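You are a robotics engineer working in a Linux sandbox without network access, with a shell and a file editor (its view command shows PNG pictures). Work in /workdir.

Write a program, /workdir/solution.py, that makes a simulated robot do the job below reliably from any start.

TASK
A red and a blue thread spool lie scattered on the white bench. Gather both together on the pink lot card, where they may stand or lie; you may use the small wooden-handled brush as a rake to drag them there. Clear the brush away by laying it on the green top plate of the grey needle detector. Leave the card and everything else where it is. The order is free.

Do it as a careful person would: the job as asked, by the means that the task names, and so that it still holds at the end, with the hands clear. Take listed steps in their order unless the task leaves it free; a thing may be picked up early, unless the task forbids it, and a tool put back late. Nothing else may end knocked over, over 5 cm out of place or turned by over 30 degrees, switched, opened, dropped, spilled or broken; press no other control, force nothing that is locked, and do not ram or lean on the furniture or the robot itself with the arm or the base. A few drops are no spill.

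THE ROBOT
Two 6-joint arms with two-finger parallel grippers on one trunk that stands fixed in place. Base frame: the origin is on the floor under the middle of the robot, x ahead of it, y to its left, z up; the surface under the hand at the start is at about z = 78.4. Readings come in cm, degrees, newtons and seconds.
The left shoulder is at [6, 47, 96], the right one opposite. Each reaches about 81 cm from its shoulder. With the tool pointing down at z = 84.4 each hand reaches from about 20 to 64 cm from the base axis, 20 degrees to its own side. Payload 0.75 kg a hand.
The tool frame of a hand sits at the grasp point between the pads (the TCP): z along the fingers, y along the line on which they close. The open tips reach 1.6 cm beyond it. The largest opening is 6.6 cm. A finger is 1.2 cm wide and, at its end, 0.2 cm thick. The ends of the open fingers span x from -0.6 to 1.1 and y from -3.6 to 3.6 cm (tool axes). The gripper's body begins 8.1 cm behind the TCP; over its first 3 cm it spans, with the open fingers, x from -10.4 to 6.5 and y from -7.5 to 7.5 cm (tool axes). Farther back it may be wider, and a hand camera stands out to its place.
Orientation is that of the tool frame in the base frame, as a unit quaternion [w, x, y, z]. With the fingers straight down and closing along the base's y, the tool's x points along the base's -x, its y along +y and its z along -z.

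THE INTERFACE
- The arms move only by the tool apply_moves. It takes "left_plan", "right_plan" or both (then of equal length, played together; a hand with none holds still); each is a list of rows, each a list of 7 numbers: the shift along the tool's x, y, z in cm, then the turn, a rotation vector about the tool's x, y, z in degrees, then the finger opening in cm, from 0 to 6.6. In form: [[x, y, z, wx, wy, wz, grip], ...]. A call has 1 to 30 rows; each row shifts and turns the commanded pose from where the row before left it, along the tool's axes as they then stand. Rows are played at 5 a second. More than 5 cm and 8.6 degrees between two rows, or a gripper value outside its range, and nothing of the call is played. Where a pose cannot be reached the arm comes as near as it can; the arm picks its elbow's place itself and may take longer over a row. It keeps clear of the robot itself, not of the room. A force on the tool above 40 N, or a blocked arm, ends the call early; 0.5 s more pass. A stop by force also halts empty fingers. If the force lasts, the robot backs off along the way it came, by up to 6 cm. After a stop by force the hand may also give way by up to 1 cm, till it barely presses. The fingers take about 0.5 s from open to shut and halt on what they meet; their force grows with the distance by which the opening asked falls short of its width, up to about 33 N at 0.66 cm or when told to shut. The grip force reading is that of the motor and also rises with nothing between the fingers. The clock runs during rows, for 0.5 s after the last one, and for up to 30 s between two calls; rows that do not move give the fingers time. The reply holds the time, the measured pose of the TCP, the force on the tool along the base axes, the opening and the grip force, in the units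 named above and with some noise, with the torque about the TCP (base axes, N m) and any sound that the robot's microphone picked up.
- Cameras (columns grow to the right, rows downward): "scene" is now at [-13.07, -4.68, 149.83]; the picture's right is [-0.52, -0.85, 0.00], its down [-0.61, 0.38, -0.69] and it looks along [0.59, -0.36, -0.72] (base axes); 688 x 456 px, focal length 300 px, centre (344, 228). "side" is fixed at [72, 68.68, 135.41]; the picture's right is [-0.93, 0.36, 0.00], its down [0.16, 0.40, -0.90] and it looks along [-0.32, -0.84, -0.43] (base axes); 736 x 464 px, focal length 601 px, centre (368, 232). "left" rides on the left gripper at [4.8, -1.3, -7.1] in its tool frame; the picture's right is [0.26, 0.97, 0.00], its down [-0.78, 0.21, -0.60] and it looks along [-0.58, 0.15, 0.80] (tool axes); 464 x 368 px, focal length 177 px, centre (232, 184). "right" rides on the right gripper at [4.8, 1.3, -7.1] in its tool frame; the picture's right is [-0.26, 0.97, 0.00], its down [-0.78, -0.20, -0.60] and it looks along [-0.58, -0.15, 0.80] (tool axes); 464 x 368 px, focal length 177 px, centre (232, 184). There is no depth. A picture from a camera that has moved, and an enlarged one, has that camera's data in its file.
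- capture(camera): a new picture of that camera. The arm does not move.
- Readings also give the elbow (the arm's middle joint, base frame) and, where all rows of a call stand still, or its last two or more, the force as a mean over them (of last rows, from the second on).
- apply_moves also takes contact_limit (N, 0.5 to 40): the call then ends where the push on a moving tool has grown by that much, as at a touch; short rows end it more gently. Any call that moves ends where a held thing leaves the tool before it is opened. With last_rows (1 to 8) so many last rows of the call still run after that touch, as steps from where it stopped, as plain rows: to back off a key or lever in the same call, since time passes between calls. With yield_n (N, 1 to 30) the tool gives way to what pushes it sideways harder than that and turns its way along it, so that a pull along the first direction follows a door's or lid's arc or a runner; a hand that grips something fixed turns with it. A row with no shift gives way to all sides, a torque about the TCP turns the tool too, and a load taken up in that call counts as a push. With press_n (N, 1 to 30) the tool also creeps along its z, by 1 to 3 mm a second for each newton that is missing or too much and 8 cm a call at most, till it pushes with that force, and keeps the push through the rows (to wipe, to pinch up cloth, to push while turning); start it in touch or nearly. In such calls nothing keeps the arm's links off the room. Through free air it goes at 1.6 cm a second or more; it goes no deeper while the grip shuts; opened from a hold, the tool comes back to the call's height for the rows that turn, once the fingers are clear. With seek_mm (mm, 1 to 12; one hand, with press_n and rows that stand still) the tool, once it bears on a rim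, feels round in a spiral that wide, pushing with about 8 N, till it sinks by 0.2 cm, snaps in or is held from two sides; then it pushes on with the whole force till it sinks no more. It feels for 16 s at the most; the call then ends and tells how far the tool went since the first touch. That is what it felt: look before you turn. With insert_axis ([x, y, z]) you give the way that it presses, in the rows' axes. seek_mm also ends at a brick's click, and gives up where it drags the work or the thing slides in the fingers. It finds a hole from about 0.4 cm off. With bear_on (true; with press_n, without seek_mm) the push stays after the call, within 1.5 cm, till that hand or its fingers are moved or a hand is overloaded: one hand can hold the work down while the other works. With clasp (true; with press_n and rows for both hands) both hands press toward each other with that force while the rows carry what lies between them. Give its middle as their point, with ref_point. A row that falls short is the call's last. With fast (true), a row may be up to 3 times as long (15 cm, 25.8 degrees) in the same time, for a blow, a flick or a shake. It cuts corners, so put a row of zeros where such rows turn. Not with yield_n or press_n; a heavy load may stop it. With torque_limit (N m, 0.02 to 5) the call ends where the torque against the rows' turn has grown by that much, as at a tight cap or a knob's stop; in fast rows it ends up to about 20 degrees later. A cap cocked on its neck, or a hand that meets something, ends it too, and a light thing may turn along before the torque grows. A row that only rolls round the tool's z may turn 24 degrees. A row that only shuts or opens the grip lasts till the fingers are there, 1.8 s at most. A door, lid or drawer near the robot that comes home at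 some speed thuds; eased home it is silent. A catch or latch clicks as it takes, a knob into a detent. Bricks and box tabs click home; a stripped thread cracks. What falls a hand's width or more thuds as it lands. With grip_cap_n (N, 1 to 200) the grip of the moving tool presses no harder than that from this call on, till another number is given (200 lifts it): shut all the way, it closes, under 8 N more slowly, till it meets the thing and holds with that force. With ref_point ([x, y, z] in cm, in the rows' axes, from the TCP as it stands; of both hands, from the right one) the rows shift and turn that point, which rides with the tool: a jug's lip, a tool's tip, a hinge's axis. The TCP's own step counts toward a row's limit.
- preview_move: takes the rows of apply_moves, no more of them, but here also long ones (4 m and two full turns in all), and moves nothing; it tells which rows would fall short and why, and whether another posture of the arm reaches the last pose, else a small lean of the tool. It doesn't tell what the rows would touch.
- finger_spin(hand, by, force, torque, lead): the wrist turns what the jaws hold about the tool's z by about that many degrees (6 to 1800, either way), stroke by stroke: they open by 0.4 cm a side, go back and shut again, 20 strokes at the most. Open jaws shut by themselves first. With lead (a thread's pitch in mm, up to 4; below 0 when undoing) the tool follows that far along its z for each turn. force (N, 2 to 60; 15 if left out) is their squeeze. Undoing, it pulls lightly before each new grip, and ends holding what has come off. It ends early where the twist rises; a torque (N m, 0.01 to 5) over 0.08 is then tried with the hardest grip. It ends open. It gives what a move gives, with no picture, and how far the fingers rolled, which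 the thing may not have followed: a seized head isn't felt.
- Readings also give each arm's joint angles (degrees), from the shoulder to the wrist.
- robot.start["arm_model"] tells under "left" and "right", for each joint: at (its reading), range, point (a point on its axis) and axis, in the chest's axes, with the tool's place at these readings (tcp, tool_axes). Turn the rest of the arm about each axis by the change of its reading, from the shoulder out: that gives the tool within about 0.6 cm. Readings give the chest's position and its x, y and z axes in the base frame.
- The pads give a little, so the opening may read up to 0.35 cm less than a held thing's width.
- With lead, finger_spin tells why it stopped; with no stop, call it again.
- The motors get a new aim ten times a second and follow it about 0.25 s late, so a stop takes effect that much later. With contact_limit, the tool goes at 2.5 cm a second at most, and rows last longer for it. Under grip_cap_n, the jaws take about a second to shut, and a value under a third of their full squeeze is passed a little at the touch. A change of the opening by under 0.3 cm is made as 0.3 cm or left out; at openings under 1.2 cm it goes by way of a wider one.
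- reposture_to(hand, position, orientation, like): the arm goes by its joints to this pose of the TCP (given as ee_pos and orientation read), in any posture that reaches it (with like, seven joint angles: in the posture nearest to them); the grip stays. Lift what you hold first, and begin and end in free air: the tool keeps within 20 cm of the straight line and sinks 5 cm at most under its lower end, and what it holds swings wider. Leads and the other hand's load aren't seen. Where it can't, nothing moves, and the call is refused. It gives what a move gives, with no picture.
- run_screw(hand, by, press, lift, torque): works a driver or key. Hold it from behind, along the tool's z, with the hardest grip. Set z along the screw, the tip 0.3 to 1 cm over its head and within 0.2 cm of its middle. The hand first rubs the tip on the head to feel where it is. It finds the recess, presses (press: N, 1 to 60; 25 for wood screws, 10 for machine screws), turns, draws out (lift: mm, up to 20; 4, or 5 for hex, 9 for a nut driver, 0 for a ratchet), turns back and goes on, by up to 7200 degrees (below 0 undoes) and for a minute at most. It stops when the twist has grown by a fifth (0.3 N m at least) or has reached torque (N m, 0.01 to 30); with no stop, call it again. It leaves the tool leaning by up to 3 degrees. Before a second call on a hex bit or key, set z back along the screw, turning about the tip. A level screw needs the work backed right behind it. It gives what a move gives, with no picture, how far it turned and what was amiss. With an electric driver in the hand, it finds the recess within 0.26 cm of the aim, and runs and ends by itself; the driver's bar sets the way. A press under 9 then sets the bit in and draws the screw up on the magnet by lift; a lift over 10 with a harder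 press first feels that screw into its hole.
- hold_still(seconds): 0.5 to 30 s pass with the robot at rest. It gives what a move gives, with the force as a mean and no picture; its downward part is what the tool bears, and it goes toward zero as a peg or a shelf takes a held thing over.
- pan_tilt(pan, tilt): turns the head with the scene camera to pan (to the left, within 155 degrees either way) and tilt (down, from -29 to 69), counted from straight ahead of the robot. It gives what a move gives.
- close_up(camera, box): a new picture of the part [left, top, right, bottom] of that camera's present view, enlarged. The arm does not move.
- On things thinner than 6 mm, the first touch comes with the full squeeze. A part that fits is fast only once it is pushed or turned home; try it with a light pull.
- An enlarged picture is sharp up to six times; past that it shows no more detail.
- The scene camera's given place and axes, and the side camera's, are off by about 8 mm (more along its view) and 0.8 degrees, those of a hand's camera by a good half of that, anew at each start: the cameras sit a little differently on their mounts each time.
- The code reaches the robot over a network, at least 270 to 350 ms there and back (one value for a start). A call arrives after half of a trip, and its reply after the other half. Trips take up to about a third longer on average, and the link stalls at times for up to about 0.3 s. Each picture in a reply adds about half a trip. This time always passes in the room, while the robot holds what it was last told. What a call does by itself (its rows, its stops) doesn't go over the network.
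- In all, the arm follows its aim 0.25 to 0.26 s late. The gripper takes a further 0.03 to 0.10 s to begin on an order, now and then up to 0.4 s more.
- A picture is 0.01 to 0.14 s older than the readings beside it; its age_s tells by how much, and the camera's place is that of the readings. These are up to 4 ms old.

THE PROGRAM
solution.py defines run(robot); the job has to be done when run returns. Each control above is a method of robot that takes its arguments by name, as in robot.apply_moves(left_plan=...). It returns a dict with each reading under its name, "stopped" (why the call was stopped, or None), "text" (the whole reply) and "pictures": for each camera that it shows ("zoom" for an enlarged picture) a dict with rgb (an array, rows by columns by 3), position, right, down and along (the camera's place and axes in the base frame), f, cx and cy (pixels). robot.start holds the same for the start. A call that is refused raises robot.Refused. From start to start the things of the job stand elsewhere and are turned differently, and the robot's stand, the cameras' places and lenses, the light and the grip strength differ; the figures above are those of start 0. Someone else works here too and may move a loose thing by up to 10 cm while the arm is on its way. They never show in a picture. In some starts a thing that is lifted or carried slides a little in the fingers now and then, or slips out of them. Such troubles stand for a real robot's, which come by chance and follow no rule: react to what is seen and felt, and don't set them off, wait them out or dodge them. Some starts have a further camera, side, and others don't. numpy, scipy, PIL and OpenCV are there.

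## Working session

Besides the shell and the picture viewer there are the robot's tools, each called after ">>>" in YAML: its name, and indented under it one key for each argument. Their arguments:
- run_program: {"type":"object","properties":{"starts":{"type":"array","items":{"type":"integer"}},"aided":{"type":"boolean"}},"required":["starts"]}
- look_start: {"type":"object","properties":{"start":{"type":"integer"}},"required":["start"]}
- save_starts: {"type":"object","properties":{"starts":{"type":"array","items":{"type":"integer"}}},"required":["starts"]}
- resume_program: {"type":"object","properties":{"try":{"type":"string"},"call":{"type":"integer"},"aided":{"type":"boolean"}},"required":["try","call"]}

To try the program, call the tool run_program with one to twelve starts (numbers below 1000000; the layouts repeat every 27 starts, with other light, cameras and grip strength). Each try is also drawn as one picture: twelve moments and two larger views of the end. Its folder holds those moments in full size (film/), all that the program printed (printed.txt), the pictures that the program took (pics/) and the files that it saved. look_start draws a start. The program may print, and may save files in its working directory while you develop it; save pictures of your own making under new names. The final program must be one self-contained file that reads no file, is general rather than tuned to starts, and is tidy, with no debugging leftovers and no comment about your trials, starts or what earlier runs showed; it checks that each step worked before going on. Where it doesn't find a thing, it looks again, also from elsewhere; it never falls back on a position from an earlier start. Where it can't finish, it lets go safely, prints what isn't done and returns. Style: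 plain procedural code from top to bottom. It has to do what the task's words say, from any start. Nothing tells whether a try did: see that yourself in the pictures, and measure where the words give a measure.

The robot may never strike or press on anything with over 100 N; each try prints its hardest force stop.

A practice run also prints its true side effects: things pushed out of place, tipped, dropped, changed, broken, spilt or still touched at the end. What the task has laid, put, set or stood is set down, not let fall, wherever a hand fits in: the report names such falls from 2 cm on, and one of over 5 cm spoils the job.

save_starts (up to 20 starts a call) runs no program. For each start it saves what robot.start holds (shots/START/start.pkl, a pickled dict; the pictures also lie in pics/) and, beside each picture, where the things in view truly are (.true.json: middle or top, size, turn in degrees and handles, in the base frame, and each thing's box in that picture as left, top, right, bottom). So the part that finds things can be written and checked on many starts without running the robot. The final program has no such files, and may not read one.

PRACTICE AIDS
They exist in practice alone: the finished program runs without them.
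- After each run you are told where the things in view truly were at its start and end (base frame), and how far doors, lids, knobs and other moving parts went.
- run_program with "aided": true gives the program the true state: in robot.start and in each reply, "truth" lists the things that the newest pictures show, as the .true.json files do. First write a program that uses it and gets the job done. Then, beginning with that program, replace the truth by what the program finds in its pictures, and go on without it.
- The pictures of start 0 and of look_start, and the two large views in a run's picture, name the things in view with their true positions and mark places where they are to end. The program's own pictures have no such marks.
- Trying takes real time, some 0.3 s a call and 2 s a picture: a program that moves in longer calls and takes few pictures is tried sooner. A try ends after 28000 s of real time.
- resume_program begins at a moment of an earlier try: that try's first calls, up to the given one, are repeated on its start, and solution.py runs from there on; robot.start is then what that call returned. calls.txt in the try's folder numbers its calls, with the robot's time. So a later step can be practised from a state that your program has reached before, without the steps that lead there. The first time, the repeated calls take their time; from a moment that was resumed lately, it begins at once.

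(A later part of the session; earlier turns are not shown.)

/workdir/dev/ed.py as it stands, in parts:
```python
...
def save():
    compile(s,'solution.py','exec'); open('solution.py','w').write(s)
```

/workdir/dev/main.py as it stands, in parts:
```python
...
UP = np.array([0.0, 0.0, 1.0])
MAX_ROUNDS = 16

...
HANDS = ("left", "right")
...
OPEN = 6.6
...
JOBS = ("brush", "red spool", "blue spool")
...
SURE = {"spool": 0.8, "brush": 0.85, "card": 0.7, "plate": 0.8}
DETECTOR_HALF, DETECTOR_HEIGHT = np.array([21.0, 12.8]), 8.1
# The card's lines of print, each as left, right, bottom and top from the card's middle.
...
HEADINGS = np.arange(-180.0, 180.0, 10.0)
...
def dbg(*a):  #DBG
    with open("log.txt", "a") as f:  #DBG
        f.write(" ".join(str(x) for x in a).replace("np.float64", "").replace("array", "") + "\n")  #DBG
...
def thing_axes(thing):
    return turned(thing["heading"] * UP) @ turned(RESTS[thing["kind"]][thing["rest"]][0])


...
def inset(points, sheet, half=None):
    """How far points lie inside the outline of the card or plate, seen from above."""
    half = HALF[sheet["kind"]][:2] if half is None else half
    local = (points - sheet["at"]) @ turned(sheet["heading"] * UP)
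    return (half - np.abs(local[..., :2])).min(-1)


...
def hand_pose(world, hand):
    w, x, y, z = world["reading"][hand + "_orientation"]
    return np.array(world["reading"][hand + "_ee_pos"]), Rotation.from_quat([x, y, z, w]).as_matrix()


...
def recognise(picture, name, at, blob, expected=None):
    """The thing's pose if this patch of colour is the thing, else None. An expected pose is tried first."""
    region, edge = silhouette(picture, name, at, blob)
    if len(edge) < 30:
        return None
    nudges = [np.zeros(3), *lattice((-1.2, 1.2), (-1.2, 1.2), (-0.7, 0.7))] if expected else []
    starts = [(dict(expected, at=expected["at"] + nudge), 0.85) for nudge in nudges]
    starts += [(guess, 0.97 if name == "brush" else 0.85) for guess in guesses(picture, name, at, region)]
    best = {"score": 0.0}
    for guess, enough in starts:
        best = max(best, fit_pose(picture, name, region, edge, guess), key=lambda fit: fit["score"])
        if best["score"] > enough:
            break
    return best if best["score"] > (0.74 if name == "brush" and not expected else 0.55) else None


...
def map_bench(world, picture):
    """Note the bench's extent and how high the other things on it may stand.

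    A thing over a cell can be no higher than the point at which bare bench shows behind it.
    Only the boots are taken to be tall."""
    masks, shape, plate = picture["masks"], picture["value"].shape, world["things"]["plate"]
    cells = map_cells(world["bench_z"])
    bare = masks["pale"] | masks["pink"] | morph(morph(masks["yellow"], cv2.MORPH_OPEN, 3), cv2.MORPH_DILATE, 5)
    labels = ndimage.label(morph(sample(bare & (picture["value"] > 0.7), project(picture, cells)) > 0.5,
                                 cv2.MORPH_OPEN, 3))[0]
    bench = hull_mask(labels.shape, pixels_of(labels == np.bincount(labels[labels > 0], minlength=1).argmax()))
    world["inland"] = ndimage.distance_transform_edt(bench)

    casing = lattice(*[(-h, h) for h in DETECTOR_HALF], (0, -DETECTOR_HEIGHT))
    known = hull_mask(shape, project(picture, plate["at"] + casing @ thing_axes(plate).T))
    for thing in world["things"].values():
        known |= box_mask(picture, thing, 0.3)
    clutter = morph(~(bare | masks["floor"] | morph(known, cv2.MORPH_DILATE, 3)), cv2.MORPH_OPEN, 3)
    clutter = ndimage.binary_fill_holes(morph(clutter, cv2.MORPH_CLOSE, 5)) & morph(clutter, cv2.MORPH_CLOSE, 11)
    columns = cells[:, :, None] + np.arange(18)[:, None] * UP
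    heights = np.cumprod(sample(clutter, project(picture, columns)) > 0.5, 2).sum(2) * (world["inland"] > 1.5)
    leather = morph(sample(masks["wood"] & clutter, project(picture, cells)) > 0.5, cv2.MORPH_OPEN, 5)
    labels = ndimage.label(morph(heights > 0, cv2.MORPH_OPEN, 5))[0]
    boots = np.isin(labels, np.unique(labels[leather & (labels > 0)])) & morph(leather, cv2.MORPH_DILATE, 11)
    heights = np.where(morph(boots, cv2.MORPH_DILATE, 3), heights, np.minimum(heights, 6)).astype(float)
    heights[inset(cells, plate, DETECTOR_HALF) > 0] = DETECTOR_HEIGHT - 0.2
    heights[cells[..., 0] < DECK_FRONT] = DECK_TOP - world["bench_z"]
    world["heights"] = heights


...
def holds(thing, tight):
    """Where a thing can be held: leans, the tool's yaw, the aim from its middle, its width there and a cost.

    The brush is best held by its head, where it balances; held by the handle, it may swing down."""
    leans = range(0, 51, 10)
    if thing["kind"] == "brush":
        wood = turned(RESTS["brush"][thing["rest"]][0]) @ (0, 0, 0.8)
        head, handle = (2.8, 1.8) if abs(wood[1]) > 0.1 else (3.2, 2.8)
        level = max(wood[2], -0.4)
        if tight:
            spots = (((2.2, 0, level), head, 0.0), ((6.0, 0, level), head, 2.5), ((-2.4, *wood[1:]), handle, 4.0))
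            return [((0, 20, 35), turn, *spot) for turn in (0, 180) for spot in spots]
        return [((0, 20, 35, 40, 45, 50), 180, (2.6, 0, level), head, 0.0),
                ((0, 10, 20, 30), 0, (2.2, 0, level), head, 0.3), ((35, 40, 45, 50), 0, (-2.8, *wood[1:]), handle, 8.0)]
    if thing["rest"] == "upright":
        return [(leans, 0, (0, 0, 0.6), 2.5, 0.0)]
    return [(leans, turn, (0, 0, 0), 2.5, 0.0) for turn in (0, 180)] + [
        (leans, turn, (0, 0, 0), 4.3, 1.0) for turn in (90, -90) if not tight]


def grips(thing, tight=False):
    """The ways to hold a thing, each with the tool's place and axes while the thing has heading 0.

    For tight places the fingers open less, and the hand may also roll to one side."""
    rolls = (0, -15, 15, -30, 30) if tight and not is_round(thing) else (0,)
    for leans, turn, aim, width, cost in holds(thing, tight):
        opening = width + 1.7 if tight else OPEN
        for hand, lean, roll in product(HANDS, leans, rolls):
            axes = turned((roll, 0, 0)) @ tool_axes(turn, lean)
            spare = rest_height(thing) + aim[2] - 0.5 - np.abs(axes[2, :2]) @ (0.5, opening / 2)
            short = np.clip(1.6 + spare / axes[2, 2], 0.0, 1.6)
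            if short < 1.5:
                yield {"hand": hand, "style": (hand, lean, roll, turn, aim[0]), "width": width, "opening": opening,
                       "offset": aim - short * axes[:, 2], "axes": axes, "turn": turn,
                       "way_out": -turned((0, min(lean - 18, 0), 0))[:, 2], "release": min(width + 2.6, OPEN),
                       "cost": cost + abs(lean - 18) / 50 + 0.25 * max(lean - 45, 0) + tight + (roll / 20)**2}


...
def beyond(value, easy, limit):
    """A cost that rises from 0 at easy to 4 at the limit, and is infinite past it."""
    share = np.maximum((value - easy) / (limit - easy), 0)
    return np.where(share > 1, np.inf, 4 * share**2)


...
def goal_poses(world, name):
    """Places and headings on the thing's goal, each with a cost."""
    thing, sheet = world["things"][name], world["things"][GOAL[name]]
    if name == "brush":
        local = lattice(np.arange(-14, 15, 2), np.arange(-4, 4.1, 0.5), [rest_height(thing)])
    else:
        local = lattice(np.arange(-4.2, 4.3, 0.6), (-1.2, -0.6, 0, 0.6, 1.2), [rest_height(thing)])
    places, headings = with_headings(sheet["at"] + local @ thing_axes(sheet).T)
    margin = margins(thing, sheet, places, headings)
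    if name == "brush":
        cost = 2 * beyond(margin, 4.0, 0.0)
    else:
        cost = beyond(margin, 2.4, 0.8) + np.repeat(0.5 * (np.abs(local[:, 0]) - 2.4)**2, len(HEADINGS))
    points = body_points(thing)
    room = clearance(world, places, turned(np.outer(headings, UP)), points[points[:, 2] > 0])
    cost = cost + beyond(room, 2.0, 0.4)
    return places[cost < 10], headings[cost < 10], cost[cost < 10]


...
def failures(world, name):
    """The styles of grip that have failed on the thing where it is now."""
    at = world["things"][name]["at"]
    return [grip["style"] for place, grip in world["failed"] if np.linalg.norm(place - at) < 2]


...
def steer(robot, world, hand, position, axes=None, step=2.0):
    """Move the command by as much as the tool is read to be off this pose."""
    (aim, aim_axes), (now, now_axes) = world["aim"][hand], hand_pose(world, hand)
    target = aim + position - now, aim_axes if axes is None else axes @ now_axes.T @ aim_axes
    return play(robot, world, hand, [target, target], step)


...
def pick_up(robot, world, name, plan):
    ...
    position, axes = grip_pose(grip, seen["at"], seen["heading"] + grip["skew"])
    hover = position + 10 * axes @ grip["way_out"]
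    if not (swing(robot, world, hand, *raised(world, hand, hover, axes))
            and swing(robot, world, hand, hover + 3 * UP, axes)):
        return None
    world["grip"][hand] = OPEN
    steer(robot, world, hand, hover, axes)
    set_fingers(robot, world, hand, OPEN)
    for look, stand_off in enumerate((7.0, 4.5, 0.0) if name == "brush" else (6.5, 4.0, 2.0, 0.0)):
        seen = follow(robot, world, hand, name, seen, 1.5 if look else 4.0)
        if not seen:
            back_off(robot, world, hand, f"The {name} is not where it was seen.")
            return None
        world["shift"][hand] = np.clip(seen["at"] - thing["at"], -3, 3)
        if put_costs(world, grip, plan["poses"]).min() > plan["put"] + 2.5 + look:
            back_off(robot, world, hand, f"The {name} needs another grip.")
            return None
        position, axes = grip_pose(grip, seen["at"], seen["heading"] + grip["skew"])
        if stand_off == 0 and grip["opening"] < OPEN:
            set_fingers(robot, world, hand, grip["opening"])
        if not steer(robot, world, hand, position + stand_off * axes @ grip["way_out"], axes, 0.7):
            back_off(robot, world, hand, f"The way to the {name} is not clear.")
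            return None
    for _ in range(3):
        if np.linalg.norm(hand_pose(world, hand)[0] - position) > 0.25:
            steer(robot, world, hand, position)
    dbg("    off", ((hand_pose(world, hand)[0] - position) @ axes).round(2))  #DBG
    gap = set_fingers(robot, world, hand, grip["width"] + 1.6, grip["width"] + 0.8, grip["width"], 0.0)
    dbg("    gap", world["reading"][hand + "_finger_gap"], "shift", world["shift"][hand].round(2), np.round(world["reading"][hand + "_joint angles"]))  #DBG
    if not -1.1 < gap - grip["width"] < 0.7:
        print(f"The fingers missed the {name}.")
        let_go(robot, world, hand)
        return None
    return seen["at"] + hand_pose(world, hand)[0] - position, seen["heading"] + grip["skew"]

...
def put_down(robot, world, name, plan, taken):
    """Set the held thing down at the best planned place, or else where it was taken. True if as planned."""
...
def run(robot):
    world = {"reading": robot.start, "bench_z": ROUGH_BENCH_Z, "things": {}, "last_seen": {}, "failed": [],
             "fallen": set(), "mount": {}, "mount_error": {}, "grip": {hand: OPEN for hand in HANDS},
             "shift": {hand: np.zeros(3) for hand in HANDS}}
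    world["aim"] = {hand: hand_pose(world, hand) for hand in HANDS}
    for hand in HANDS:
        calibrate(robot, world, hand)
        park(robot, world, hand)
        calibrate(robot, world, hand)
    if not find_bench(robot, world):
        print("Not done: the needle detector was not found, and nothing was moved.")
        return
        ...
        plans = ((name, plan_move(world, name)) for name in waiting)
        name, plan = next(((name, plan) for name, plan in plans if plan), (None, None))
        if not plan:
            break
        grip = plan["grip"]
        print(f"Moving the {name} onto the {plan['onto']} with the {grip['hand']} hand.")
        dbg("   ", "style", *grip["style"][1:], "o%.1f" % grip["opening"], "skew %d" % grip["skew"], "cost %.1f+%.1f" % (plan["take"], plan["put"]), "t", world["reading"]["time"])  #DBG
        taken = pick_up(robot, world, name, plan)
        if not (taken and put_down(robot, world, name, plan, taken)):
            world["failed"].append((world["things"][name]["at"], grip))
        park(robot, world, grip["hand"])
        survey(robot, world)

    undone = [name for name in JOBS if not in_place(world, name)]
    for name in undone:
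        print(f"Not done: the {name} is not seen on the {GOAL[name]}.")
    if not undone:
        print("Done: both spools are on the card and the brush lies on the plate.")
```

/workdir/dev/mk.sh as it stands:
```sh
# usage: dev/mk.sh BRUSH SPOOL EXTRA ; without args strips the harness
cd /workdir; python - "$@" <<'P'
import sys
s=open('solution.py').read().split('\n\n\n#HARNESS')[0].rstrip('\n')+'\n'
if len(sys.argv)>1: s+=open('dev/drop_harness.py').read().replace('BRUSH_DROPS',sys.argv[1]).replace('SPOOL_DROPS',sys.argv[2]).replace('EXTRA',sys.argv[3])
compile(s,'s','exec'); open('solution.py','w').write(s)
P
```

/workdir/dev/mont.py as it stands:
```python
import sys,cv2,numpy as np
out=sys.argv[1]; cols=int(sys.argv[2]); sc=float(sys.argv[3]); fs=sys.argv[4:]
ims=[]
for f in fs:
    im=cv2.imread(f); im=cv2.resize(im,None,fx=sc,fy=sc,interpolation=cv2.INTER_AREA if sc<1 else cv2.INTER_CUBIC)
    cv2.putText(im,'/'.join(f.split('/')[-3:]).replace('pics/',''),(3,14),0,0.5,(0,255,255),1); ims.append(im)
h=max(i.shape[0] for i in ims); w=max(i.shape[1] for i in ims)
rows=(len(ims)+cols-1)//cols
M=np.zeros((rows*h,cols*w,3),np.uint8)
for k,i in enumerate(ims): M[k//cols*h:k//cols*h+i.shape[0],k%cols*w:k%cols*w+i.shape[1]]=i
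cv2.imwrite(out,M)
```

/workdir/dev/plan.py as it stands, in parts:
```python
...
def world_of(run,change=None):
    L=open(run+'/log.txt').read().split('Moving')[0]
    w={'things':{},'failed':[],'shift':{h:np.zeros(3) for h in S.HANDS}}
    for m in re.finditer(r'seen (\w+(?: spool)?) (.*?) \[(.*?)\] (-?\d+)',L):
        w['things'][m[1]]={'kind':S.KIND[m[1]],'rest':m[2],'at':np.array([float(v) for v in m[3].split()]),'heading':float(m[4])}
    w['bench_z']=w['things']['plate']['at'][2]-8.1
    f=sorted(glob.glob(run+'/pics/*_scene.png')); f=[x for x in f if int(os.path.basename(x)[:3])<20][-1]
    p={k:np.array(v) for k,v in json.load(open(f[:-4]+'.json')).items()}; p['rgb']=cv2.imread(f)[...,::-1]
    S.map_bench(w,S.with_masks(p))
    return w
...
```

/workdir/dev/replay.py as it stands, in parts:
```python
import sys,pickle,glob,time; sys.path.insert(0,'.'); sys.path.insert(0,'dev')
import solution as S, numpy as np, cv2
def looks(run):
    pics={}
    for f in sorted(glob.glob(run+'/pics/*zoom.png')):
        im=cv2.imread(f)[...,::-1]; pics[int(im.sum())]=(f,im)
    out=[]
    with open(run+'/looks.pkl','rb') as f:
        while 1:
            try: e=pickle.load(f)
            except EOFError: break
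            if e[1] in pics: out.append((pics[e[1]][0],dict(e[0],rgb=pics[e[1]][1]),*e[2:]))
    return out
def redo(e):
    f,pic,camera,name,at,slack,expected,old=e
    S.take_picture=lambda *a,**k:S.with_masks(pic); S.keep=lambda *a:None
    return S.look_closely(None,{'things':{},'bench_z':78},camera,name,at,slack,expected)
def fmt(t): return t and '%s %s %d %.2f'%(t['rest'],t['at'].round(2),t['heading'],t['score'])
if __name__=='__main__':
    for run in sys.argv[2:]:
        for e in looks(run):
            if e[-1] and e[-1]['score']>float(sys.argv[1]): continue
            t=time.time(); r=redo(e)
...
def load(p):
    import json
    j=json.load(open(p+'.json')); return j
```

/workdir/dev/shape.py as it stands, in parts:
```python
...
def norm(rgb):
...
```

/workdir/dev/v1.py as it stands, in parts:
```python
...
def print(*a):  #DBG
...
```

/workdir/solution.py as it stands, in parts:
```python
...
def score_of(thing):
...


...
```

View /tmp/m.png

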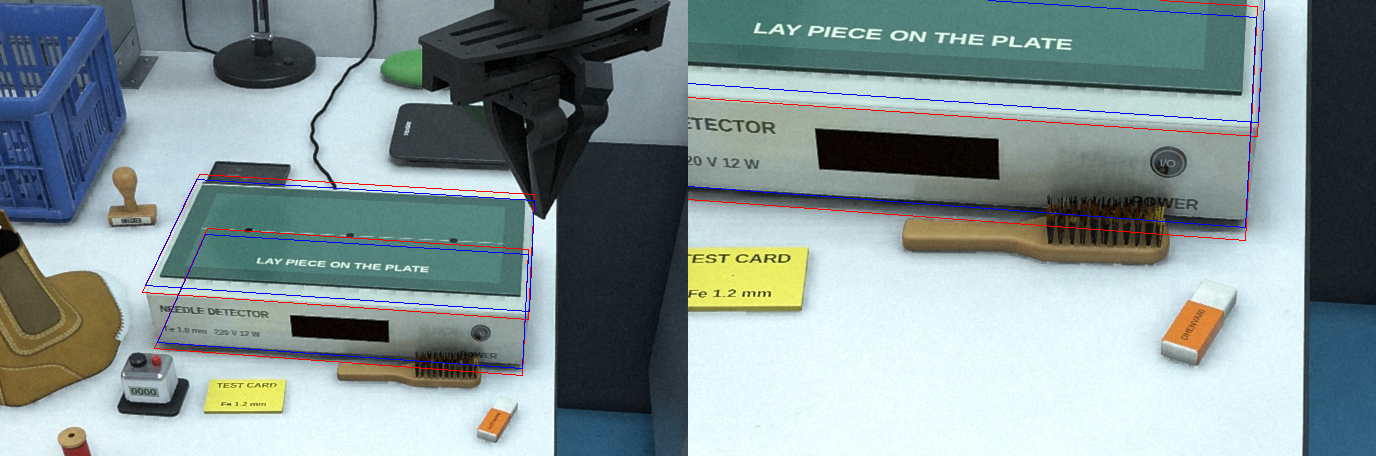

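```bash
cd /workdir && grep -n -B5 "force on the tool" runs/016_start12/log.txt | sed 's/stopped in row.*limit//' | cut -c1-260; grep "seen plate" runs/016_start12/log.txt | head -1;  grep -n -B4 "force on the tool" runs/016_start16/log.txt | sed 's/stopped in row.*limit//'| cut -c1-260
```

```text
155-Moving the brush onto the bench with the right hand.
156-    style 0 -15 0 2.2 o4.5 skew 0 cost 6.7+7.0 t 308.6
157-    look ('on its right', ([ 58.71, -33.43,  78.43]), 86, (0.96)) tcp [ 56.24 -35.44  88.28]
158-    look ('on its right', ([ 58.83, -33.39,  78.19]), 86, (0.98)) tcp [ 56.43 -33.33  85.58]
159-    look ('on its right', ([ 59.15, -32.86,  77.86]), 85, (0.99)) tcp [ 57.3  -32.59  83.19]
160:    stop:  at 40 N (the readings are from after the stop); the commanded pose is now the measured one [1.1, 1.1, 2.7] [ 58.41 -30.47  79.46] [ 20.  43.   0.  78.  -9.  47. -61.]
--
219-Moving the brush onto the bench with the right hand.
220-    style 0 -15 180 2.2 o4.5 skew 8 cost 8.3+7.1 t 460.9
221-    look ('on its right', ([ 58.68, -34.4 ,  77.85]), 86, (0.88)) tcp [ 56.19 -26.68  88.28]
222-    look ('on its right', ([ 58.77, -34.35,  78.05]), 86, (0.79)) tcp [ 56.23 -29.92  85.31]
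223-    look ('on its right', ([ 58.99, -34.36,  77.84]), 86, (0.84)) tcp [ 56.91 -31.03  82.89]
224:    stop:  at 40 N (the readings are from after the stop); the commanded pose is now the measured one [-1.6, 0.2, 5.6] [ 58.56 -31.52  80.98] [ 18.  39.   0.  82.  -5.  44. 109.]
--
232-Moving the brush onto the bench with the right hand.
233-    style 20 -15 0 2.2 o4.5 skew 0 cost 8.9+7.2 t 496.6
234-    look ('on its right', ([ 59.  , -32.72,  78.67]), 85, (0.95)) tcp [ 56.37 -35.78  88.29]
235-    look ('on its right', ([ 58.8 , -33.27,  78.9 ]), 84, (0.93)) tcp [ 56.71 -33.35  85.77]
236-    look ('on its right', ([ 59.  , -33.43,  78.93]), 86, (0.92)) tcp [ 57.63 -32.9   84.28]
237:    stop:  at 40 N (the readings are from after the stop); the commanded pose is now the measured one [-1.0, 0.6, 3.8] [ 58.52 -31.72  80.08] [ 10.  39.   0.  86.  26.  39. -94.]
238:    stop:  at 40 N (the readings are from after the stop); the commanded pose is now the measured one [-1.9, 0.3, 4.6] [ 58.51 -31.69  80.13] [ 10.  40.   0.  85.  25.  40. -92.]
  seen plate upright [ 76.3 -20.8  86.3] 89 score 1.00 z 86.5
207-    style 0 0 180 2.6 o6.6 skew 0 cost 0.2+6.4 t 412.7
208-    look ('on its left', ([51.32, 23.31, 77.24]), 93, (0.98)) tcp [50.2  27.88 88.  ]
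209-    look ('on its left', ([51.13, 23.07, 77.62]), 93, (0.93)) tcp [50.67 28.17 83.95]
210-    look ('on its left', ([51.24, 23.02, 77.72]), 93, (0.92)) tcp [50.99 27.16 82.37]
211:    stop:  at 40 N (the readings are from after the stop); the commanded pose is now the measured one [-6.1, 1.9, 3.2] [51.04 25.77 78.64] [ 25.  42.   0.  80.  -0.  58. -62.]
--
465-    style 0 0 180 2.6 o6.6 skew 0 cost 0.1+6.6 t 987.8
466-    look ('on its left', ([51.35, 23.97, 77.54]), 130, (0.89)) tcp [47.14 27.15 88.21]
467-    look ('on its left', ([51.02, 23.69, 77.74]), 131, (0.93)) tcp [48.17 27.57 84.59]
468-    look ('on its left', ([51.13, 23.5 , 77.75]), 130, (0.91)) tcp [48.19 27.03 82.49]
469:    stop:  at 40 N (the readings are from after the stop); the commanded pose is now the measured one [-11.0, 4.3, -0.1] [49.54 25.67 78.71] [ 26.  40.   0.  84.  -0.  57. -21.]
```

```bash
cd /workdir && python dev/mont.py /tmp/m.png 3 1 runs/016_start12/pics/273_zoom.png runs/016_start12/pics/378_zoom.png runs/016_start12/pics/401_zoom.png
```

```text
(no output)
```

View /tmp/m.png

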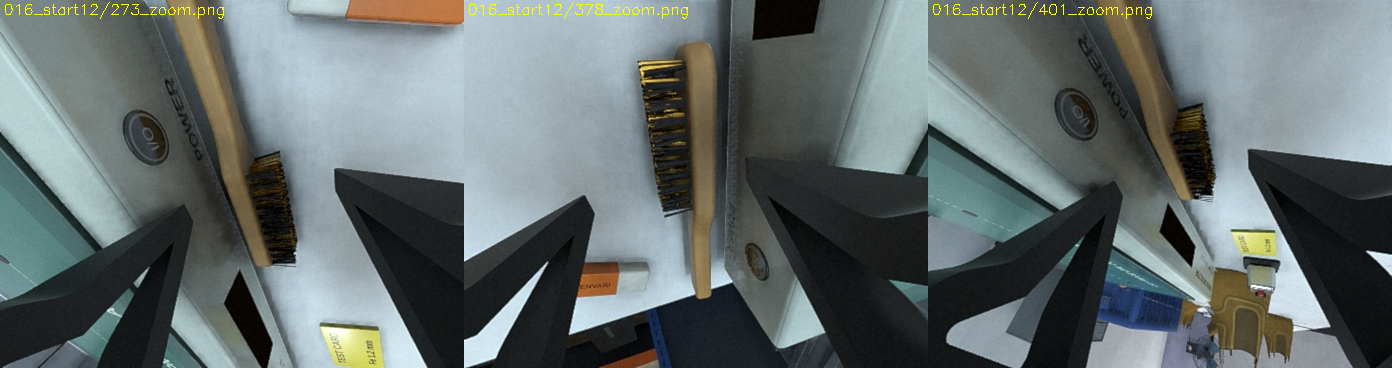

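```bash
cd /workdir && python - <<'P'
import sys; sys.path.insert(0,'dev'); from ed import *
rep("MAX_ROUNDS = 16","MAX_ROUNDS = 24")
rep('''DETECTOR_HALF, DETECTOR_HEIGHT = np.array([21.0, 12.8]), 8.1''','''DETECTOR_HALF, DETECTOR_HEIGHT, POWER_KEY = np.array([21.0, 12.7]), 8.1, np.array([16.0, -12.7, 0.0])''')
rep('''    heights[inset(cells, plate, DETECTOR_HALF) > 0] = DETECTOR_HEIGHT - 0.2
''','''    key = plate["at"] + np.sign(thing_axes(plate)[:, 1] @ plate["at"]) * thing_axes(plate) @ POWER_KEY
    near_key = np.linalg.norm((cells - key)[..., :2], axis=-1) < 1.8
    heights[(inset(cells, plate, DETECTOR_HALF) > 0) | near_key] = DETECTOR_HEIGHT - 0.2
''')
rep('''        level = max(wood[2], -0.4)
''','''        level = {"upright": 0.8, "on its back": -0.4}.get(thing["rest"], 0.6)
''')
rep('''        opening = width + 1.7 if tight else OPEN
        for hand, lean, roll in product(HANDS, leans, rolls):
''','''        openings = (width + 1.7, width + 3.0) if tight else (OPEN,)
        for hand, lean, roll, opening in product(HANDS, leans, rolls, openings):
''')
rep('''            if short < 1.5:
''','''            awkward = tight * (1 + (roll / 20)**2 + 1.5 * (width + 3.0 - opening))
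            if short < 1.5:
''')
rep('''0.25 * max(lean - 45, 0) + tight + (roll / 20)**2}''','''0.25 * max(lean - 45, 0) + awkward}''')
rep('''        cost = 2 * beyond(margin, 4.0, 0.0)
''','''        cost = 2 * beyond(margin, 4.0, 0.0) + np.repeat((local[:, 0] / 14)**2, len(HEADINGS))
''')
rep('''(7.0, 4.5, 0.0) if name == "brush" else (6.5, 4.0, 2.0, 0.0)''','''(7.0, 4.5, 2.5) if name == "brush" else (6.5, 4.0, 2.0, 1.0)''')
rep('''        if stand_off == 0 and grip["opening"] < OPEN:
''','''        if stand_off < 3 and grip["opening"] < world["grip"][hand]:
''')
rep('''    for _ in range(3):
        if np.linalg.norm(hand_pose(world, hand)[0] - position) > 0.25:
            steer(robot, world, hand, position)
''','''    for _ in range(4):
        now = hand_pose(world, hand)[0]
        if np.linalg.norm(now - position) > 0.25 and now[2] - world["aim"][hand][0][2] < 0.8:
            steer(robot, world, hand, position, step=0.3)
''')
rep('''    dbg("    off", ((hand_pose(world, hand)[0] - position) @ axes).round(2))  #DBG''','''    dbg("    off", ((hand_pose(world, hand)[0] - position) @ axes).round(2), "press %.1f" % (hand_pose(world, hand)[0][2] - world["aim"][hand][0][2]), world["reading"][hand + "_wrist_force"])  #DBG''')
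rep('''    return [grip["style"] for place, grip in world["failed"] if np.linalg.norm(place - at) < 2]''','''    return [style for place, style in world["failed"][name] if np.linalg.norm(place - at) < 2]''')
rep('''        if not (taken and put_down(robot, world, name, plan, taken)):
            world["failed"].append((world["things"][name]["at"], grip))
''','''        if taken and put_down(robot, world, name, plan, taken):
            world["failed"][name].clear()
        else:
            world["failed"][name].append((world["things"][name]["at"], grip["style"]))
''')
rep('''"last_seen": {}, "failed": [],
             "fallen": set(), "mount": {}, "mount_error": {}, "grip": {hand: OPEN for hand in HANDS},
             "shift": {hand: np.zeros(3) for hand in HANDS}}''','''"last_seen": {}, "fallen": set(),
             "failed": {name: [] for name in JOBS}, "mount": {}, "mount_error": {},
             "grip": {hand: OPEN for hand in HANDS}, "shift": {hand: np.zeros(3) for hand in HANDS}}''')
save()
P
sed -i "s/'failed':\[\]/'failed':{n:[] for n in S.JOBS}/" dev/plan.py; cp solution.py dev/main.py; bash dev/mk.sh 2 3 2; grep -h "  off" runs/01[45]_*/log.txt | head -3
```

```text
    off [ 0.06  0.04 -0.02]
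    off [0.01 0.08 0.08]
    off [-0.04 -0.01  0.05]
```

>>> run_program:
  starts: [7,12,16,119,3,9]
  aided: true

```text
start 7: the program ran to its end; ended at 1835 s after 725 calls; force stops 0; side effects: suede brush was dropped, not set down; suede brush was let fall 6 cm into its place; picture: runs/017_start7/film.png
truly, at the start (base frame, cm): thread spool middle [35.0, 2.5, 79.9], turned -158.0 degrees; lot card top [41.1, -18.4, 77.8], turned -88.0 degrees; thread spool middle [33.1, 19.0, 79.9], turned -48.0 degrees; suede brush middle [38.9, -34.4, 79.2], turned 166.0 degrees; detector plate top [75.0, -16.1, 85.9], turned -89.0 degrees; lot card middle [41.1, -18.4, 77.8], turned -85.0 degrees; count key middle [53.4, 3.4, 82.9], slid to -0.0 (shut 0.0, open 0.5); zero key middle [53.4, 1.4, 82.9], slid to -0.0 (shut 0.0, open 0.5); eraser middle [53.6, -34.9, 78.3], turned -19.0 degrees; detector power key middle [62.5, -32.3, 82.7], slid to -0.0 (shut 0.0, open 0.2); tally counter middle [53.4, 2.6, 80.2], turned -89.0 degrees; detector test card middle [54.6, -7.4, 78.0], turned -83.0 degrees; single boot upper from beside the counter middle [59.3, 18.3, 84.4]; needle detector middle [74.2, -16.1, 81.9], turned -89.0 degrees; single boot upper from before the crate middle [58.4, 38.0, 84.4]
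truly, at the end (base frame, cm): thread spool middle [41.6, -20.2, 80.0], turned 76.0 degrees; lot card top [40.7, -18.7, 77.8], turned -88.0 degrees; thread spool middle [40.1, -16.5, 79.2], turned 2.0 degrees; suede brush middle [57.6, -24.7, 83.7], turned 174.0 degrees; detector plate top [75.0, -16.1, 85.9], turned -89.0 degrees; single boot upper from before the crate middle [58.4, 38.0, 84.4]
truly, parts that move: count key slides from 0 (shut) to 5 (open) mm: -0 at the start, -0 to -0 on the way, -0 at the end; zero key slides from 0 (shut) to 5 (open) mm: -0 at the start, -0 to -0 on the way, -0 at the end; detector power key slides from 0 (shut) to 2 (open) mm: -0 at the start, -0 to -0 on the way, -0 at the end

start 12: the program ran to its end; ended at 491 s after 336 calls; force stops 0; side effects: none; picture: runs/017_start12/film.png
truly, at the start (base frame, cm): thread spool middle [46.0, 14.4, 79.2], turned 118.0 degrees; lot card top [31.5, -8.2, 77.1], turned 161.0 degrees; thread spool middle [37.3, 1.9, 79.2], turned -95.0 degrees; suede brush middle [47.5, -29.6, 78.4], turned 149.0 degrees; detector plate top [74.9, -20.5, 85.2], turned -92.0 degrees; lot card middle [31.5, -8.2, 77.1], turned 164.0 degrees; count key middle [54.2, -0.1, 82.2], slid to -0.0 (shut 0.0, open 0.5); zero key middle [54.1, -2.1, 82.2], slid to -0.0 (shut 0.0, open 0.5); tally counter middle [54.1, -0.9, 79.4], turned -92.0 degrees; detector test card middle [54.9, -11.0, 77.3], turned -86.0 degrees; single boot upper from beside the counter middle [60.7, 14.5, 83.7]; eraser middle [52.6, -38.4, 77.6], turned -22.0 degrees; detector power key middle [61.7, -36.2, 82.0], slid to -0.0 (shut 0.0, open 0.2)
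truly, at the end (base frame, cm): thread spool middle [28.8, -7.4, 79.2], turned 37.0 degrees; lot card top [31.5, -8.4, 77.1], turned 161.0 degrees; thread spool middle [32.9, -8.6, 78.5], turned -108.0 degrees; suede brush middle [75.4, -28.4, 86.6], turned -140.0 degrees; detector plate top [74.9, -20.5, 85.2], turned -92.0 degrees
truly, parts that move: count key slides from 0 (shut) to 5 (open) mm: -0 at the start, -0 to -0 on the way, -0 at the end; zero key slides from 0 (shut) to 5 (open) mm: -0 at the start, -0 to -0 on the way, -0 at the end; detector power key slides from 0 (shut) to 2 (open) mm: -0 at the start, -0 to -0 on the way, -0 at the end

start 16: the program ran to its end; ended at 301 s after 217 calls; force stops 0; side effects: suede brush was dropped, not set down; suede brush was let fall 10 cm into its place; picture: runs/017_start16/film.png
truly, at the start (base frame, cm): thread spool middle [43.1, 70.6, 79.2], turned -23.0 degrees; lot card top [45.0, 43.9, 77.1], turned 67.0 degrees; thread spool middle [33.9, 48.9, 79.2], turned 49.0 degrees; suede brush middle [43.0, 17.2, 78.5], turned 75.0 degrees; detector plate top [78.1, 26.7, 85.2], turned -80.0 degrees; eraser middle [59.1, 9.1, 77.6], turned -14.0 degrees; lot card middle [45.0, 43.9, 77.1], turned 70.0 degrees; count key middle [55.6, 47.3, 82.2], slid to -0.0 (shut 0.0, open 0.5); detector power key middle [68.2, 8.8, 82.0], slid to -0.0 (shut 0.0, open 0.2)
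truly, at the end (base frame, cm): thread spool middle [42.9, 41.8, 79.3], turned -179.0 degrees; lot card top [44.9, 43.8, 77.1], turned 66.0 degrees; thread spool middle [45.9, 44.5, 78.5], turned -14.0 degrees; suede brush middle [61.1, 23.9, 78.5], turned 88.0 degrees; detector plate top [78.1, 26.7, 85.2], turned -80.0 degrees; lot card middle [44.9, 43.8, 77.1], turned 69.0 degrees; zero key middle [55.8, 45.3, 82.2], slid to -0.0 (shut 0.0, open 0.5); count key middle [55.6, 47.3, 82.2], slid to -0.0 (shut 0.0, open 0.5)
truly, parts that move: count key slides from 0 (shut) to 5 (open) mm: -0 at the start, -0 to -0 on the way, -0 at the end; detector power key slides from 0 (shut) to 2 (open) mm: -0 at the start, -0 to -0 on the way, -0 at the end; zero key slides from 0 (shut) to 5 (open) mm: -0 at the start, -0 to -0 on the way, -0 at the end

start 119: the program ran to its end; ended at 819 s after 436 calls; force stops 0; side effects: eraser was pushed out of place; picture: runs/017_start119/film.png
truly, at the start (base frame, cm): thread spool middle [51.3, 22.2, 80.4], turned -10.0 degrees; lot card top [37.2, -0.2, 78.3], turned -2.0 degrees; thread spool middle [35.6, 7.5, 80.4], turned 94.0 degrees; suede brush middle [41.4, -35.8, 79.6], turned -34.0 degrees; detector plate top [77.6, -20.3, 86.4], turned -95.0 degrees; lot card middle [37.2, -0.2, 78.2], turned 1.0 degrees; count key middle [58.2, 1.4, 83.3], slid to -0.0 (shut 0.0, open 0.5); zero key middle [58.0, -0.6, 83.3], slid to -0.0 (shut 0.0, open 0.5); detector test card middle [58.2, -9.5, 78.5], turned -89.0 degrees; tally counter middle [58.1, 0.6, 80.6], turned -95.0 degrees; eraser middle [54.3, -36.7, 78.8], turned -25.0 degrees; detector power key middle [63.5, -35.1, 83.2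], slid to -0.0 (shut 0.0, open 0.2)
truly, at the end (base frame, cm): thread spool middle [33.7, 0.6, 80.4], turned 60.0 degrees; lot card top [36.9, 0.3, 78.3], turned -3.0 degrees; thread spool middle [38.8, -0.1, 79.7], turned 91.0 degrees; suede brush middle [76.6, -31.5, 88.0], turned -148.0 degrees; detector plate top [77.6, -20.3, 86.4], turned -95.0 degrees; eraser middle [51.9, -39.3, 78.8], turned -58.0 degrees
truly, parts that move: count key slides from 0 (shut) to 5 (open) mm: -0 at the start, -0 to -0 on the way, -0 at the end; zero key slides from 0 (shut) to 5 (open) mm: -0 at the start, -0 to -0 on the way, -0 at the end; detector power key slides from 0 (shut) to 2 (open) mm: -0 at the start, -0 to -0 on the way, -0 at the end

start 3: the program ran to its end; ended at 612 s after 407 calls; force stops 0; side effects: none; picture: runs/017_start3/film.png
truly, at the start (base frame, cm): thread spool middle [29.4, 56.4, 80.3], turned -43.0 degrees; lot card top [46.2, 35.3, 78.3], turned 99.0 degrees; thread spool middle [36.0, 50.8, 80.3], turned -15.0 degrees; suede brush middle [46.1, 10.5, 79.6], turned -29.0 degrees; detector plate top [78.3, 28.5, 86.3], turned -83.0 degrees; lot card middle [46.2, 35.3, 78.2], turned 102.0 degrees; zero key middle [55.1, 43.8, 83.3], slid to -0.0 (shut 0.0, open 0.5); count key middle [54.9, 45.8, 83.3], slid to -0.0 (shut 0.0, open 0.5); tally counter middle [55.0, 45.0, 80.6], turned -83.0 degrees; eraser middle [58.8, 7.7, 78.8], turned -13.0 degrees; detector test card middle [57.1, 35.2, 78.4], turned -77.0 degrees; detector power key middle [67.5, 11.2, 83.1], slid to -0.0 (shut 0.0, open 0.2); single boot upper from beside the counter middle [59.3, 61.2, 84.8]
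truly, at the end (base frame, cm): thread spool middle [45.8, 37.6, 80.4], turned -24.0 degrees; lot card top [45.7, 35.4, 78.3], turned 98.0 degrees; thread spool middle [45.8, 33.7, 79.7], turned -167.0 degrees; suede brush middle [76.6, 40.7, 87.8], turned 163.0 degrees; detector plate top [78.3, 28.5, 86.3], turned -83.0 degrees; count key middle [54.9, 45.8, 83.3], slid to -0.0 (shut 0.0, open 0.5); zero key middle [55.1, 43.8, 83.3], slid to -0.0 (shut 0.0, open 0.5); lot card middle [45.7, 35.4, 78.2], turned 101.0 degrees; tally counter middle [55.0, 45.0, 80.6], turned -83.0 degrees
truly, parts that move: zero key slides from 0 (shut) to 5 (open) mm: -0 at the start, -0 to -0 on the way, -0 at the end; count key slides from 0 (shut) to 5 (open) mm: -0 at the start, -0 to -0 on the way, -0 at the end; detector power key slides from 0 (shut) to 2 (open) mm: -0 at the start, -0 to -0 on the way, -0 at the end

start 9: the program crashed; ended at 190 s after 154 calls; force stops 0; side effects: spool on the floor; spool was dropped, not set down; suede brush was dropped, not set down; suede brush was let fall 8 cm into its place; picture: runs/017_start9/film.png
truly, at the start (base frame, cm): thread spool middle [47.5, 70.4, 80.8], turned 45.0 degrees; lot card top [35.6, 44.4, 78.7], turned -131.0 degrees; thread spool middle [24.9, 62.4, 80.8], turned -120.0 degrees; suede brush middle [37.4, 26.0, 80.0], turned 10.0 degrees; detector plate top [79.4, 31.5, 86.8], turned -86.0 degrees; lot card middle [35.6, 44.4, 78.6], turned -128.0 degrees; zero key middle [57.0, 48.0, 83.7], slid to -0.0 (shut 0.0, open 0.5); count key middle [56.8, 49.9, 83.7], slid to -0.0 (shut 0.0, open 0.5); tally counter middle [56.9, 49.1, 81.0], turned -86.0 degrees; detector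 test card middle [58.5, 39.2, 78.9], turned -80.0 degrees; eraser middle [58.8, 11.7, 79.2], turned -16.0 degrees; single boot upper from beside the counter middle [62.0, 65.1, 85.3]
truly, at the end (base frame, cm): thread spool middle [47.5, 70.4, 80.8], turned 45.0 degrees; lot card top [35.6, 44.4, 78.7], turned -131.0 degrees; thread spool middle [-47.8, 47.9, 2.0], turned 148.0 degrees; suede brush middle [63.8, 38.5, 80.0], turned -87.0 degrees; detector plate top [79.4, 31.5, 86.8], turned -86.0 degrees; lot card middle [35.6, 44.4, 78.6], turned -128.0 degrees; zero key middle [57.0, 48.0, 83.7], slid to -0.0 (shut 0.0, open 0.5); count key middle [56.8, 49.9, 83.7], slid to -0.0 (shut 0.0, open 0.5)
truly, parts that move: zero key slides from 0 (shut) to 5 (open) mm: -0 at the start, -0 to -0 on the way, -0 at the end; count key slides from 0 (shut) to 5 (open) mm: -0 at the start, -0 to -0 on the way, -0 at the end; detector power key slides from 0 (shut) to 2 (open) mm: -0 at the start, -0 to -0 on the way, -0 at the end
Traceback (most recent call last):
  File "solution.py", line 1117, in run
    survey(robot, world)
    ~~~~~~^^^^^^^^^^^^^^
  File "solution.py", line 1132, in survey
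    _survey(robot, world)
    ~~~~~~~^^^^^^^^^^^^^^
  File "solution.py", line 551, in survey
    search(robot, world, camera, missing(world))
    ~~~~~~^^^^^^^^^^^^^^^^^^^^^^^^^^^^^^^^^^^^^^
  File "solution.py", line 506, in search
    thing = look_closely(robot, world, camera, name, at, 3.0) if best_score < SURE[KIND[name]] else None
            ~~~~~~~~~~~~^^^^^^^^^^^^^^^^^^^^^^^^^^^^^^^^^^^^^
  File "solution.py", line 487, in look_closely
    thing = match_print(picture, at) or thing
            ~~~~~~~~~~~^^^^^^^^^^^^^
  File "solution.py", line 464, in match_print
    return best if best["score"] > (0.5 if np.linalg.norm(best["at"] - at) < 1 else 0.68) else None
                                                          ~~~~^^^^^^
KeyError: 'at'
```

```bash
cd /workdir && python dev/rs.py 017 | sed 's/!The brush is not where it was seen./NWS/; s/tcp \[[^]]*\]//' | cut -c1-230 | awk '/^017/{n=0} {if(n++<17)print}'
```

```text
017_start3 
  brush>bench l 20,0,0,2.2 c0.1+7.2 !look None  NWS 
  brush>bench l 20,0,0,2.2 c0.0+7.3 g2.96 car2.3 z0.49 F10.8 
  brush>plate l 45,0,180,2.6 c0.5+3.2 g3.12 !DROP at -0 SLIP  true spool [29.4, 56.4, 80.3] -43.0 0 h2.3  true spool [36.0, 50.8, 80.3] -15.0 0 h2.3  true brush [70.1, 34.0, 87.8] 177.0 0 h9.8 
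  brush>plate l 45,0,180,2.6 c1.7+3.0 g3.08 !DROP at 3 SLIP  true spool [29.4, 56.4, 80.3] -43.0 0 h2.3  true spool [36.0, 50.8, 80.3] -15.0 0 h2.3  true brush [69.7, 35.6, 87.8] -172.0 0 h9.8 
  brush>plate l 50,0,180,2.6 c1.6+2.4 !look None  NWS 
  brush>plate l 40,0,180,2.6 c1.9+4.3 !look None  NWS 
  red>card l 10,0,0,0 c0.0+0.0 g2.01 !DROP spool SLIP ?red spool lying 0.9  true spool [29.4, 56.4, 80.3] -43.0 0 h2.3  true spool [30.4, 52.2, 79.6] 59.0 90 h1.6  true brush [69.7, 35.6, 87.8] -172.0 0 h9.8 
  red>card l 0,0,0,0 c2.9+0.4 g1.37 !The fingers missed the red spool. 
  red>card l 10,0,0,0 c2.0+0.4 g1.56 !DROP spool SLIP  true spool [29.2, 56.5, 80.3] -45.0 0 h2.3  true spool [43.8, 38.6, 79.7] -101.0 90 h1.7  true brush [69.7, 35.6, 87.8] -172.0 0 h9.8 
  red>card l 20,0,180,0 c0.0+0.5 g1.52 !DROP spool SLIP  true spool [29.2, 56.5, 80.3] -45.0 0 h2.3  true spool [43.1, 38.2, 79.7] -122.0 90 h1.7  true brush [69.7, 35.6, 87.8] -172.0 0 h9.8 
  red>card l 10,0,180,0 c0.1+0.4 g1.52 car2. z-0.4 F9.0 
  blue>card l 20,0,0,0 c0.4+1.0 g2.05 car2. sheet[-0.5,0.3,-0.6],-2,0.57 z0.08 F10.2 ?red spool lying 0.8 
  brush>plate l 45,0,180,2.6 c3.2+2.9 !look None  NWS 
  brush>plate l 35,0,180,2.6 c2.0+4.5 g3.08 car2.8 z0.18 F7.8 DONE
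017_start7 
  brush>plate r 40,0,180,2.6 c0.8+3.0 g3.07 !DROP at -6 SLIP  true spool [35.0, 2.5, 79.9] -158.0 0 h2.4  true spool [33.1, 19.0, 79.9] -48.0 0 h2.4  true brush [57.6, -24.7, 83.7] 174.0 143 h6.2 
  red>card r 40,0,0,0 c0.3+0.4 g2.11 !DROP spool SLIP ?red spool lying 0.9  true spool [35.0, 2.5, 79.9] -158.0 0 h2.4  true spool [31.8, 9.6, 79.2] -16.0 90 h1.7  true brush [57.6, -24.7, 83.7] 174.0 143 h6.2 
  red>card r 20,0,0,0 c1.5+0.5 g1.55 !DROP spool SLIP  true spool [35.1, 3.0, 79.9] -165.0 0 h2.4  true spool [30.7, -7.8, 79.2] 11.0 90 h1.7  true brush [57.6, -24.7, 83.7] 174.0 143 h6.2 
  red>card r 20,0,0,0 c0.2+0.5 g1.52 !DROP spool SLIP ?brush on its left 0.8  true spool [35.1, 3.0, 79.9] -165.0 0 h2.4  true spool [38.9, -15.5, 79.2] 2.0 90 h1.7  true brush [57.6, -24.7, 83.7] 174.0 143 h6.2 
  brush>bench l 35,-15,180,2.2,o4.5 c11.9+9.1 !look None  NWS !stop: short ['left hand out of reach, approached as far as the arm can !The left arm could not move: it found no way there; nothing moved 
  red>card r 20,0,0,0 c0.2+0.5 g1.52 car1.1 z-0.35 F10.9 
  blue>card r 20,0,0,0 c0.0+1.1 g1.98 car2.6 sheet[-0.7,-0.4,-0.7],2,0.56 z-0.71 F11.7 ?red spool lying 0.8 ?brush on its back 0.8 
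  brush>bench r 35,0,180,6.0,o6.2 c3.3+7.8 NWS !Not done: the brush is not seen on the plate.
017_start9 
  brush>bench l 20,0,0,2.2 c0.2+10.4 g3.07 car2. z-0.11 F13.2 
  brush>plate l 50,0,180,2.6 c0.5+4.5 g3.09 !DROP at -5 SLIP ?brush on its back 0.9  true spool [47.5, 70.4, 80.8] 45.0 0 h2.2  true spool [24.9, 62.4, 80.8] -120.0 0 h2.2  true brush [63.8, 38.5, 80.0] -87.0 180 h1.4 
  red>card l 0,0,0,0 c0.0+0.0 g2.03 !DROP spool SLIP
017_start12 
  brush>plate r 45,0,180,2.6 c0.4+3.3 g3.07 !DROP at -5 SLIP ?brush on its back 0.9  true spool [46.0, 14.4, 79.2] 118.0 0 h1.0  true spool [37.3, 1.9, 79.2] -95.0 0 h1.0  true brush [57.6, -31.0, 78.4] 108.0 180 h0.2 
  brush>plate r 45,0,180,2.6 c2.1+2.9 g3.1 !DROP at -3 SLIP ?brush on its back 0.8  true spool [46.0, 14.4, 79.2] 118.0 0 h1.0  true spool [37.3, 1.9, 79.2] -95.0 0 h1.0  true brush [59.4, -32.0, 78.4] 96.0 180 h0.2 
  red>card r 20,0,0,0 c0.0+0.0 !look None  !The red spool is not where it was seen. 
  brush>bench r 20,0,180,6.0,o4.9 c10.6+7.4 g3.17 car2.6 z0.57 F17.3 
  red>card r 30,0,0,0 c0.0+0.3 g2.14 !DROP spool SLIP ?red spool lying 0.9  true spool [46.0, 14.4, 79.2] 118.0 0 h1.0  true spool [39.8, 0.7, 78.4] -37.0 90 h0.2  true brush [48.3, -23.7, 78.4] -129.0 180 h0.2 
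  red>card r 20,0,0,0 c0.0+0.5 g1.52 !DROP spool SLIP  true spool [46.0, 14.4, 79.2] 118.0 0 h1.0  true spool [37.5, -3.6, 78.4] -66.0 90 h0.2  true brush [48.3, -23.7, 78.4] -129.0 180 h0.2 
  brush>plate r 45,0,180,2.6 c0.5+3.0 g3.1 car2.9 z-0.38 F6.7 
  red>card r 20,0,0,0 c0.2+0.5 g1.52 !DROP spool SLIP  true spool [46.0, 14.4, 79.2] 118.0 0 h1.0  true spool [36.6, -6.0, 78.5] -81.0 89 h0.3  true brush [75.4, -28.4, 86.6] -140.0 180 h8.4 
  red>card r 20,0,0,0 c0.2+0.5 g1.52 car0.8 z-0.38 F9.6 
  blue>card l 20,0,0,0 c0.6+1.9 g1.98 car3.1 z-0.75 F8.7 ?red spool lying 0.8 DONE
017_start16 
  brush>plate l 45,0,180,2.6 c0.4+2.2 g3.06 !DROP at -1 SLIP ?brush on its back 0.9  true spool [43.1, 70.6, 79.2] -23.0 0 h1.3  true spool [33.9, 48.9, 79.2] 49.0 0 h1.3  true brush [61.1, 23.9, 78.5] 88.0 180 h0.6 
  red>card l 10,0,0,0 c0.2+0.0 g1.93 !DROP spool SLIP  true spool [43.1, 70.6, 79.2] -23.0 0 h1.3  true spool [48.3, 48.1, 79.3] 162.0 180 h1.4  true brush [61.1, 23.9, 78.5] 88.0 180 h0.6 
  red>card l 20,0,0,0 c0.0+0.0 g2.07 !DROP spool SLIP ?red spool lying 0.9  true spool [43.1, 70.6, 79.2] -23.0 0 h1.3  true spool [41.5, 46.6, 78.5] 89.0 89 h0.6  true brush [61.1, 23.9, 78.5] 88.0 180 h0.6 
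  red>card l 10,0,0,0 c0.0+0.5 g1.52 !DROP spool SLIP  true spool [43.1, 70.6, 79.2] -23.0 0 h1.3  true spool [39.8, 48.4, 78.5] -92.0 90 h0.6  true brush [61.1, 23.9, 78.5] 88.0 180 h0.6 
  red>card l 10,0,180,0 c0.0+0.5 g1.52 car1.9 sheetNone z0.4 F11.5 
  blue>card l 20,0,0,0 c0.0+1.8 g2.09 car2.2 z-0.32 F12.1 ?red spool lying 0.7 !Not done: the brush is not seen on the plate.
017_start119 
  brush>plate r 40,0,180,2.6 c1.6+3.0 g3.08 !DROP at -7 SLIP  true spool [51.3, 22.2, 80.4] -10.0 0 h2.4  true spool [35.6, 7.5, 80.4] 94.0 0 h2.4  true brush [54.8, -31.4, 79.8] -75.0 15 h1.8 
  brush>plate r 45,0,0,-2.8 c0.4+3.1 g2.67 !DROP at -0 SLIP ?brush on its right 0.8  true spool [51.3, 22.2, 80.4] -10.0 0 h2.4  true spool [35.6, 7.5, 80.4] 94.0 0 h2.4  true brush [54.3, -35.2, 79.8] -51.0 84 h1.8 
  brush>plate r 40,0,0,-2.8 c0.4+3.3 NWS 
  brush>bench r 20,0,0,-2.4,o4.8 c0.3+7.3 g1.08 car2.3 z-0.04 F9.4 ?brush on its right 1.0 
  brush>plate r 45,0,180,2.6 c0.4+3.0 g2.7 !stop: stopped in row 7 (right hand): the held thing left the tool; the car-2.7 SLIP ?brush on its left 1.0  true spool [51.3, 22.2, 80.4] -10.0 0 h2.4  true spool [35.6, 7.5, 80.4] 94.0 
  brush>plate r 45,0,180,2.6 c0.4+3.2 !look None  NWS 
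  brush>plate r 45,0,180,2.6 c0.4+3.2 g2.7 car2.9 z0.14 F8.5 ?brush on its left 0.9 
  red>card r 20,0,0,0 c0.0+0.0 g2.11 !DROP spool SLIP ?red spool lying 0.9  true spool [51.3, 22.2, 80.4] -10.0 0 h2.4  true spool [31.4, 1.9, 79.7] 111.0 91 h1.7  true brush [76.6, -31.5, 88.0] -148.0 84 h10.0 
  red>card r 20,0,0,0 c0.2+0.4 g1.54 !DROP spool SLIP  true spool [51.3, 22.2, 80.4] -10.0 0 h2.4  true spool [36.9, 0.2, 79.7] 97.0 90 h1.7  true brush [76.6, -31.5, 88.0] -148.0 84 h10.0 
  red>card r 20,0,0,0 c0.2+0.4 g1.54 !DROP spool SLIP  true spool [51.3, 22.2, 80.4] -10.0 0 h2.4  true spool [37.4, -0.9, 79.7] 95.0 90 h1.7  true brush [76.6, -31.5, 88.0] -148.0 84 h10.0 
  red>card l 20,0,0,0 c0.3+0.4 g1.54 car0.2 z-0.31 F5.1 
  blue>card l 10,0,0,0 c0.2+0.8 g1.92 car2.5 z-0.43 F9.3 DONE
```

```bash
cd /workdir && bash dev/mk.sh && python - <<'P'
import sys; sys.path.insert(0,'dev'); from ed import *
rep('''{"upright": 0.8, "on its back": -0.4}.get(thing["rest"], 0.6)''','''0.8 if thing["rest"] == "upright" else 0.6''')
rep('''    best = {"score": 0.0}
    for heading in''','''    best = {"at": at, "score": 0.0}
    for heading in''')
rep('''[(leans, turn, (0, 0, 0), 2.5, 0.0) for turn in (0, 180)]''','''[(leans, turn, (0, 0, 0), 2.1, 0.0) for turn in (0, 180)]''')
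save()
P
cat > dev/nones.py <<'P'
import sys; sys.path.insert(0,'dev')
from replay import *
for run in sorted(glob.glob('runs/%s_*'%sys.argv[1])):
    if not glob.glob(run+'/looks.pkl'): continue
    L=[e[0][-12:-9].strip('/')+':'+e[3].split()[0]+(':%.2f'%e[-1]['score'] if e[-1] else '') for e in looks(run) if e[6] and S.score_of(e[-1])<float(sys.argv[2])]
    if L: print(run[5:],*L)
P
OMP_NUM_THREADS=1 python dev/nones.py 017 0.75
```

```text
017_start119 243:brush
017_start12 090:red
017_start16 175:card
017_start3 023:brush 151:brush 169:brush:0.71 171:brush 368:card:0.57 396:brush:0.72 398:brush 417:brush:0.73
017_start7 424:brush 619:card:0.56 704:brush:0.71
```

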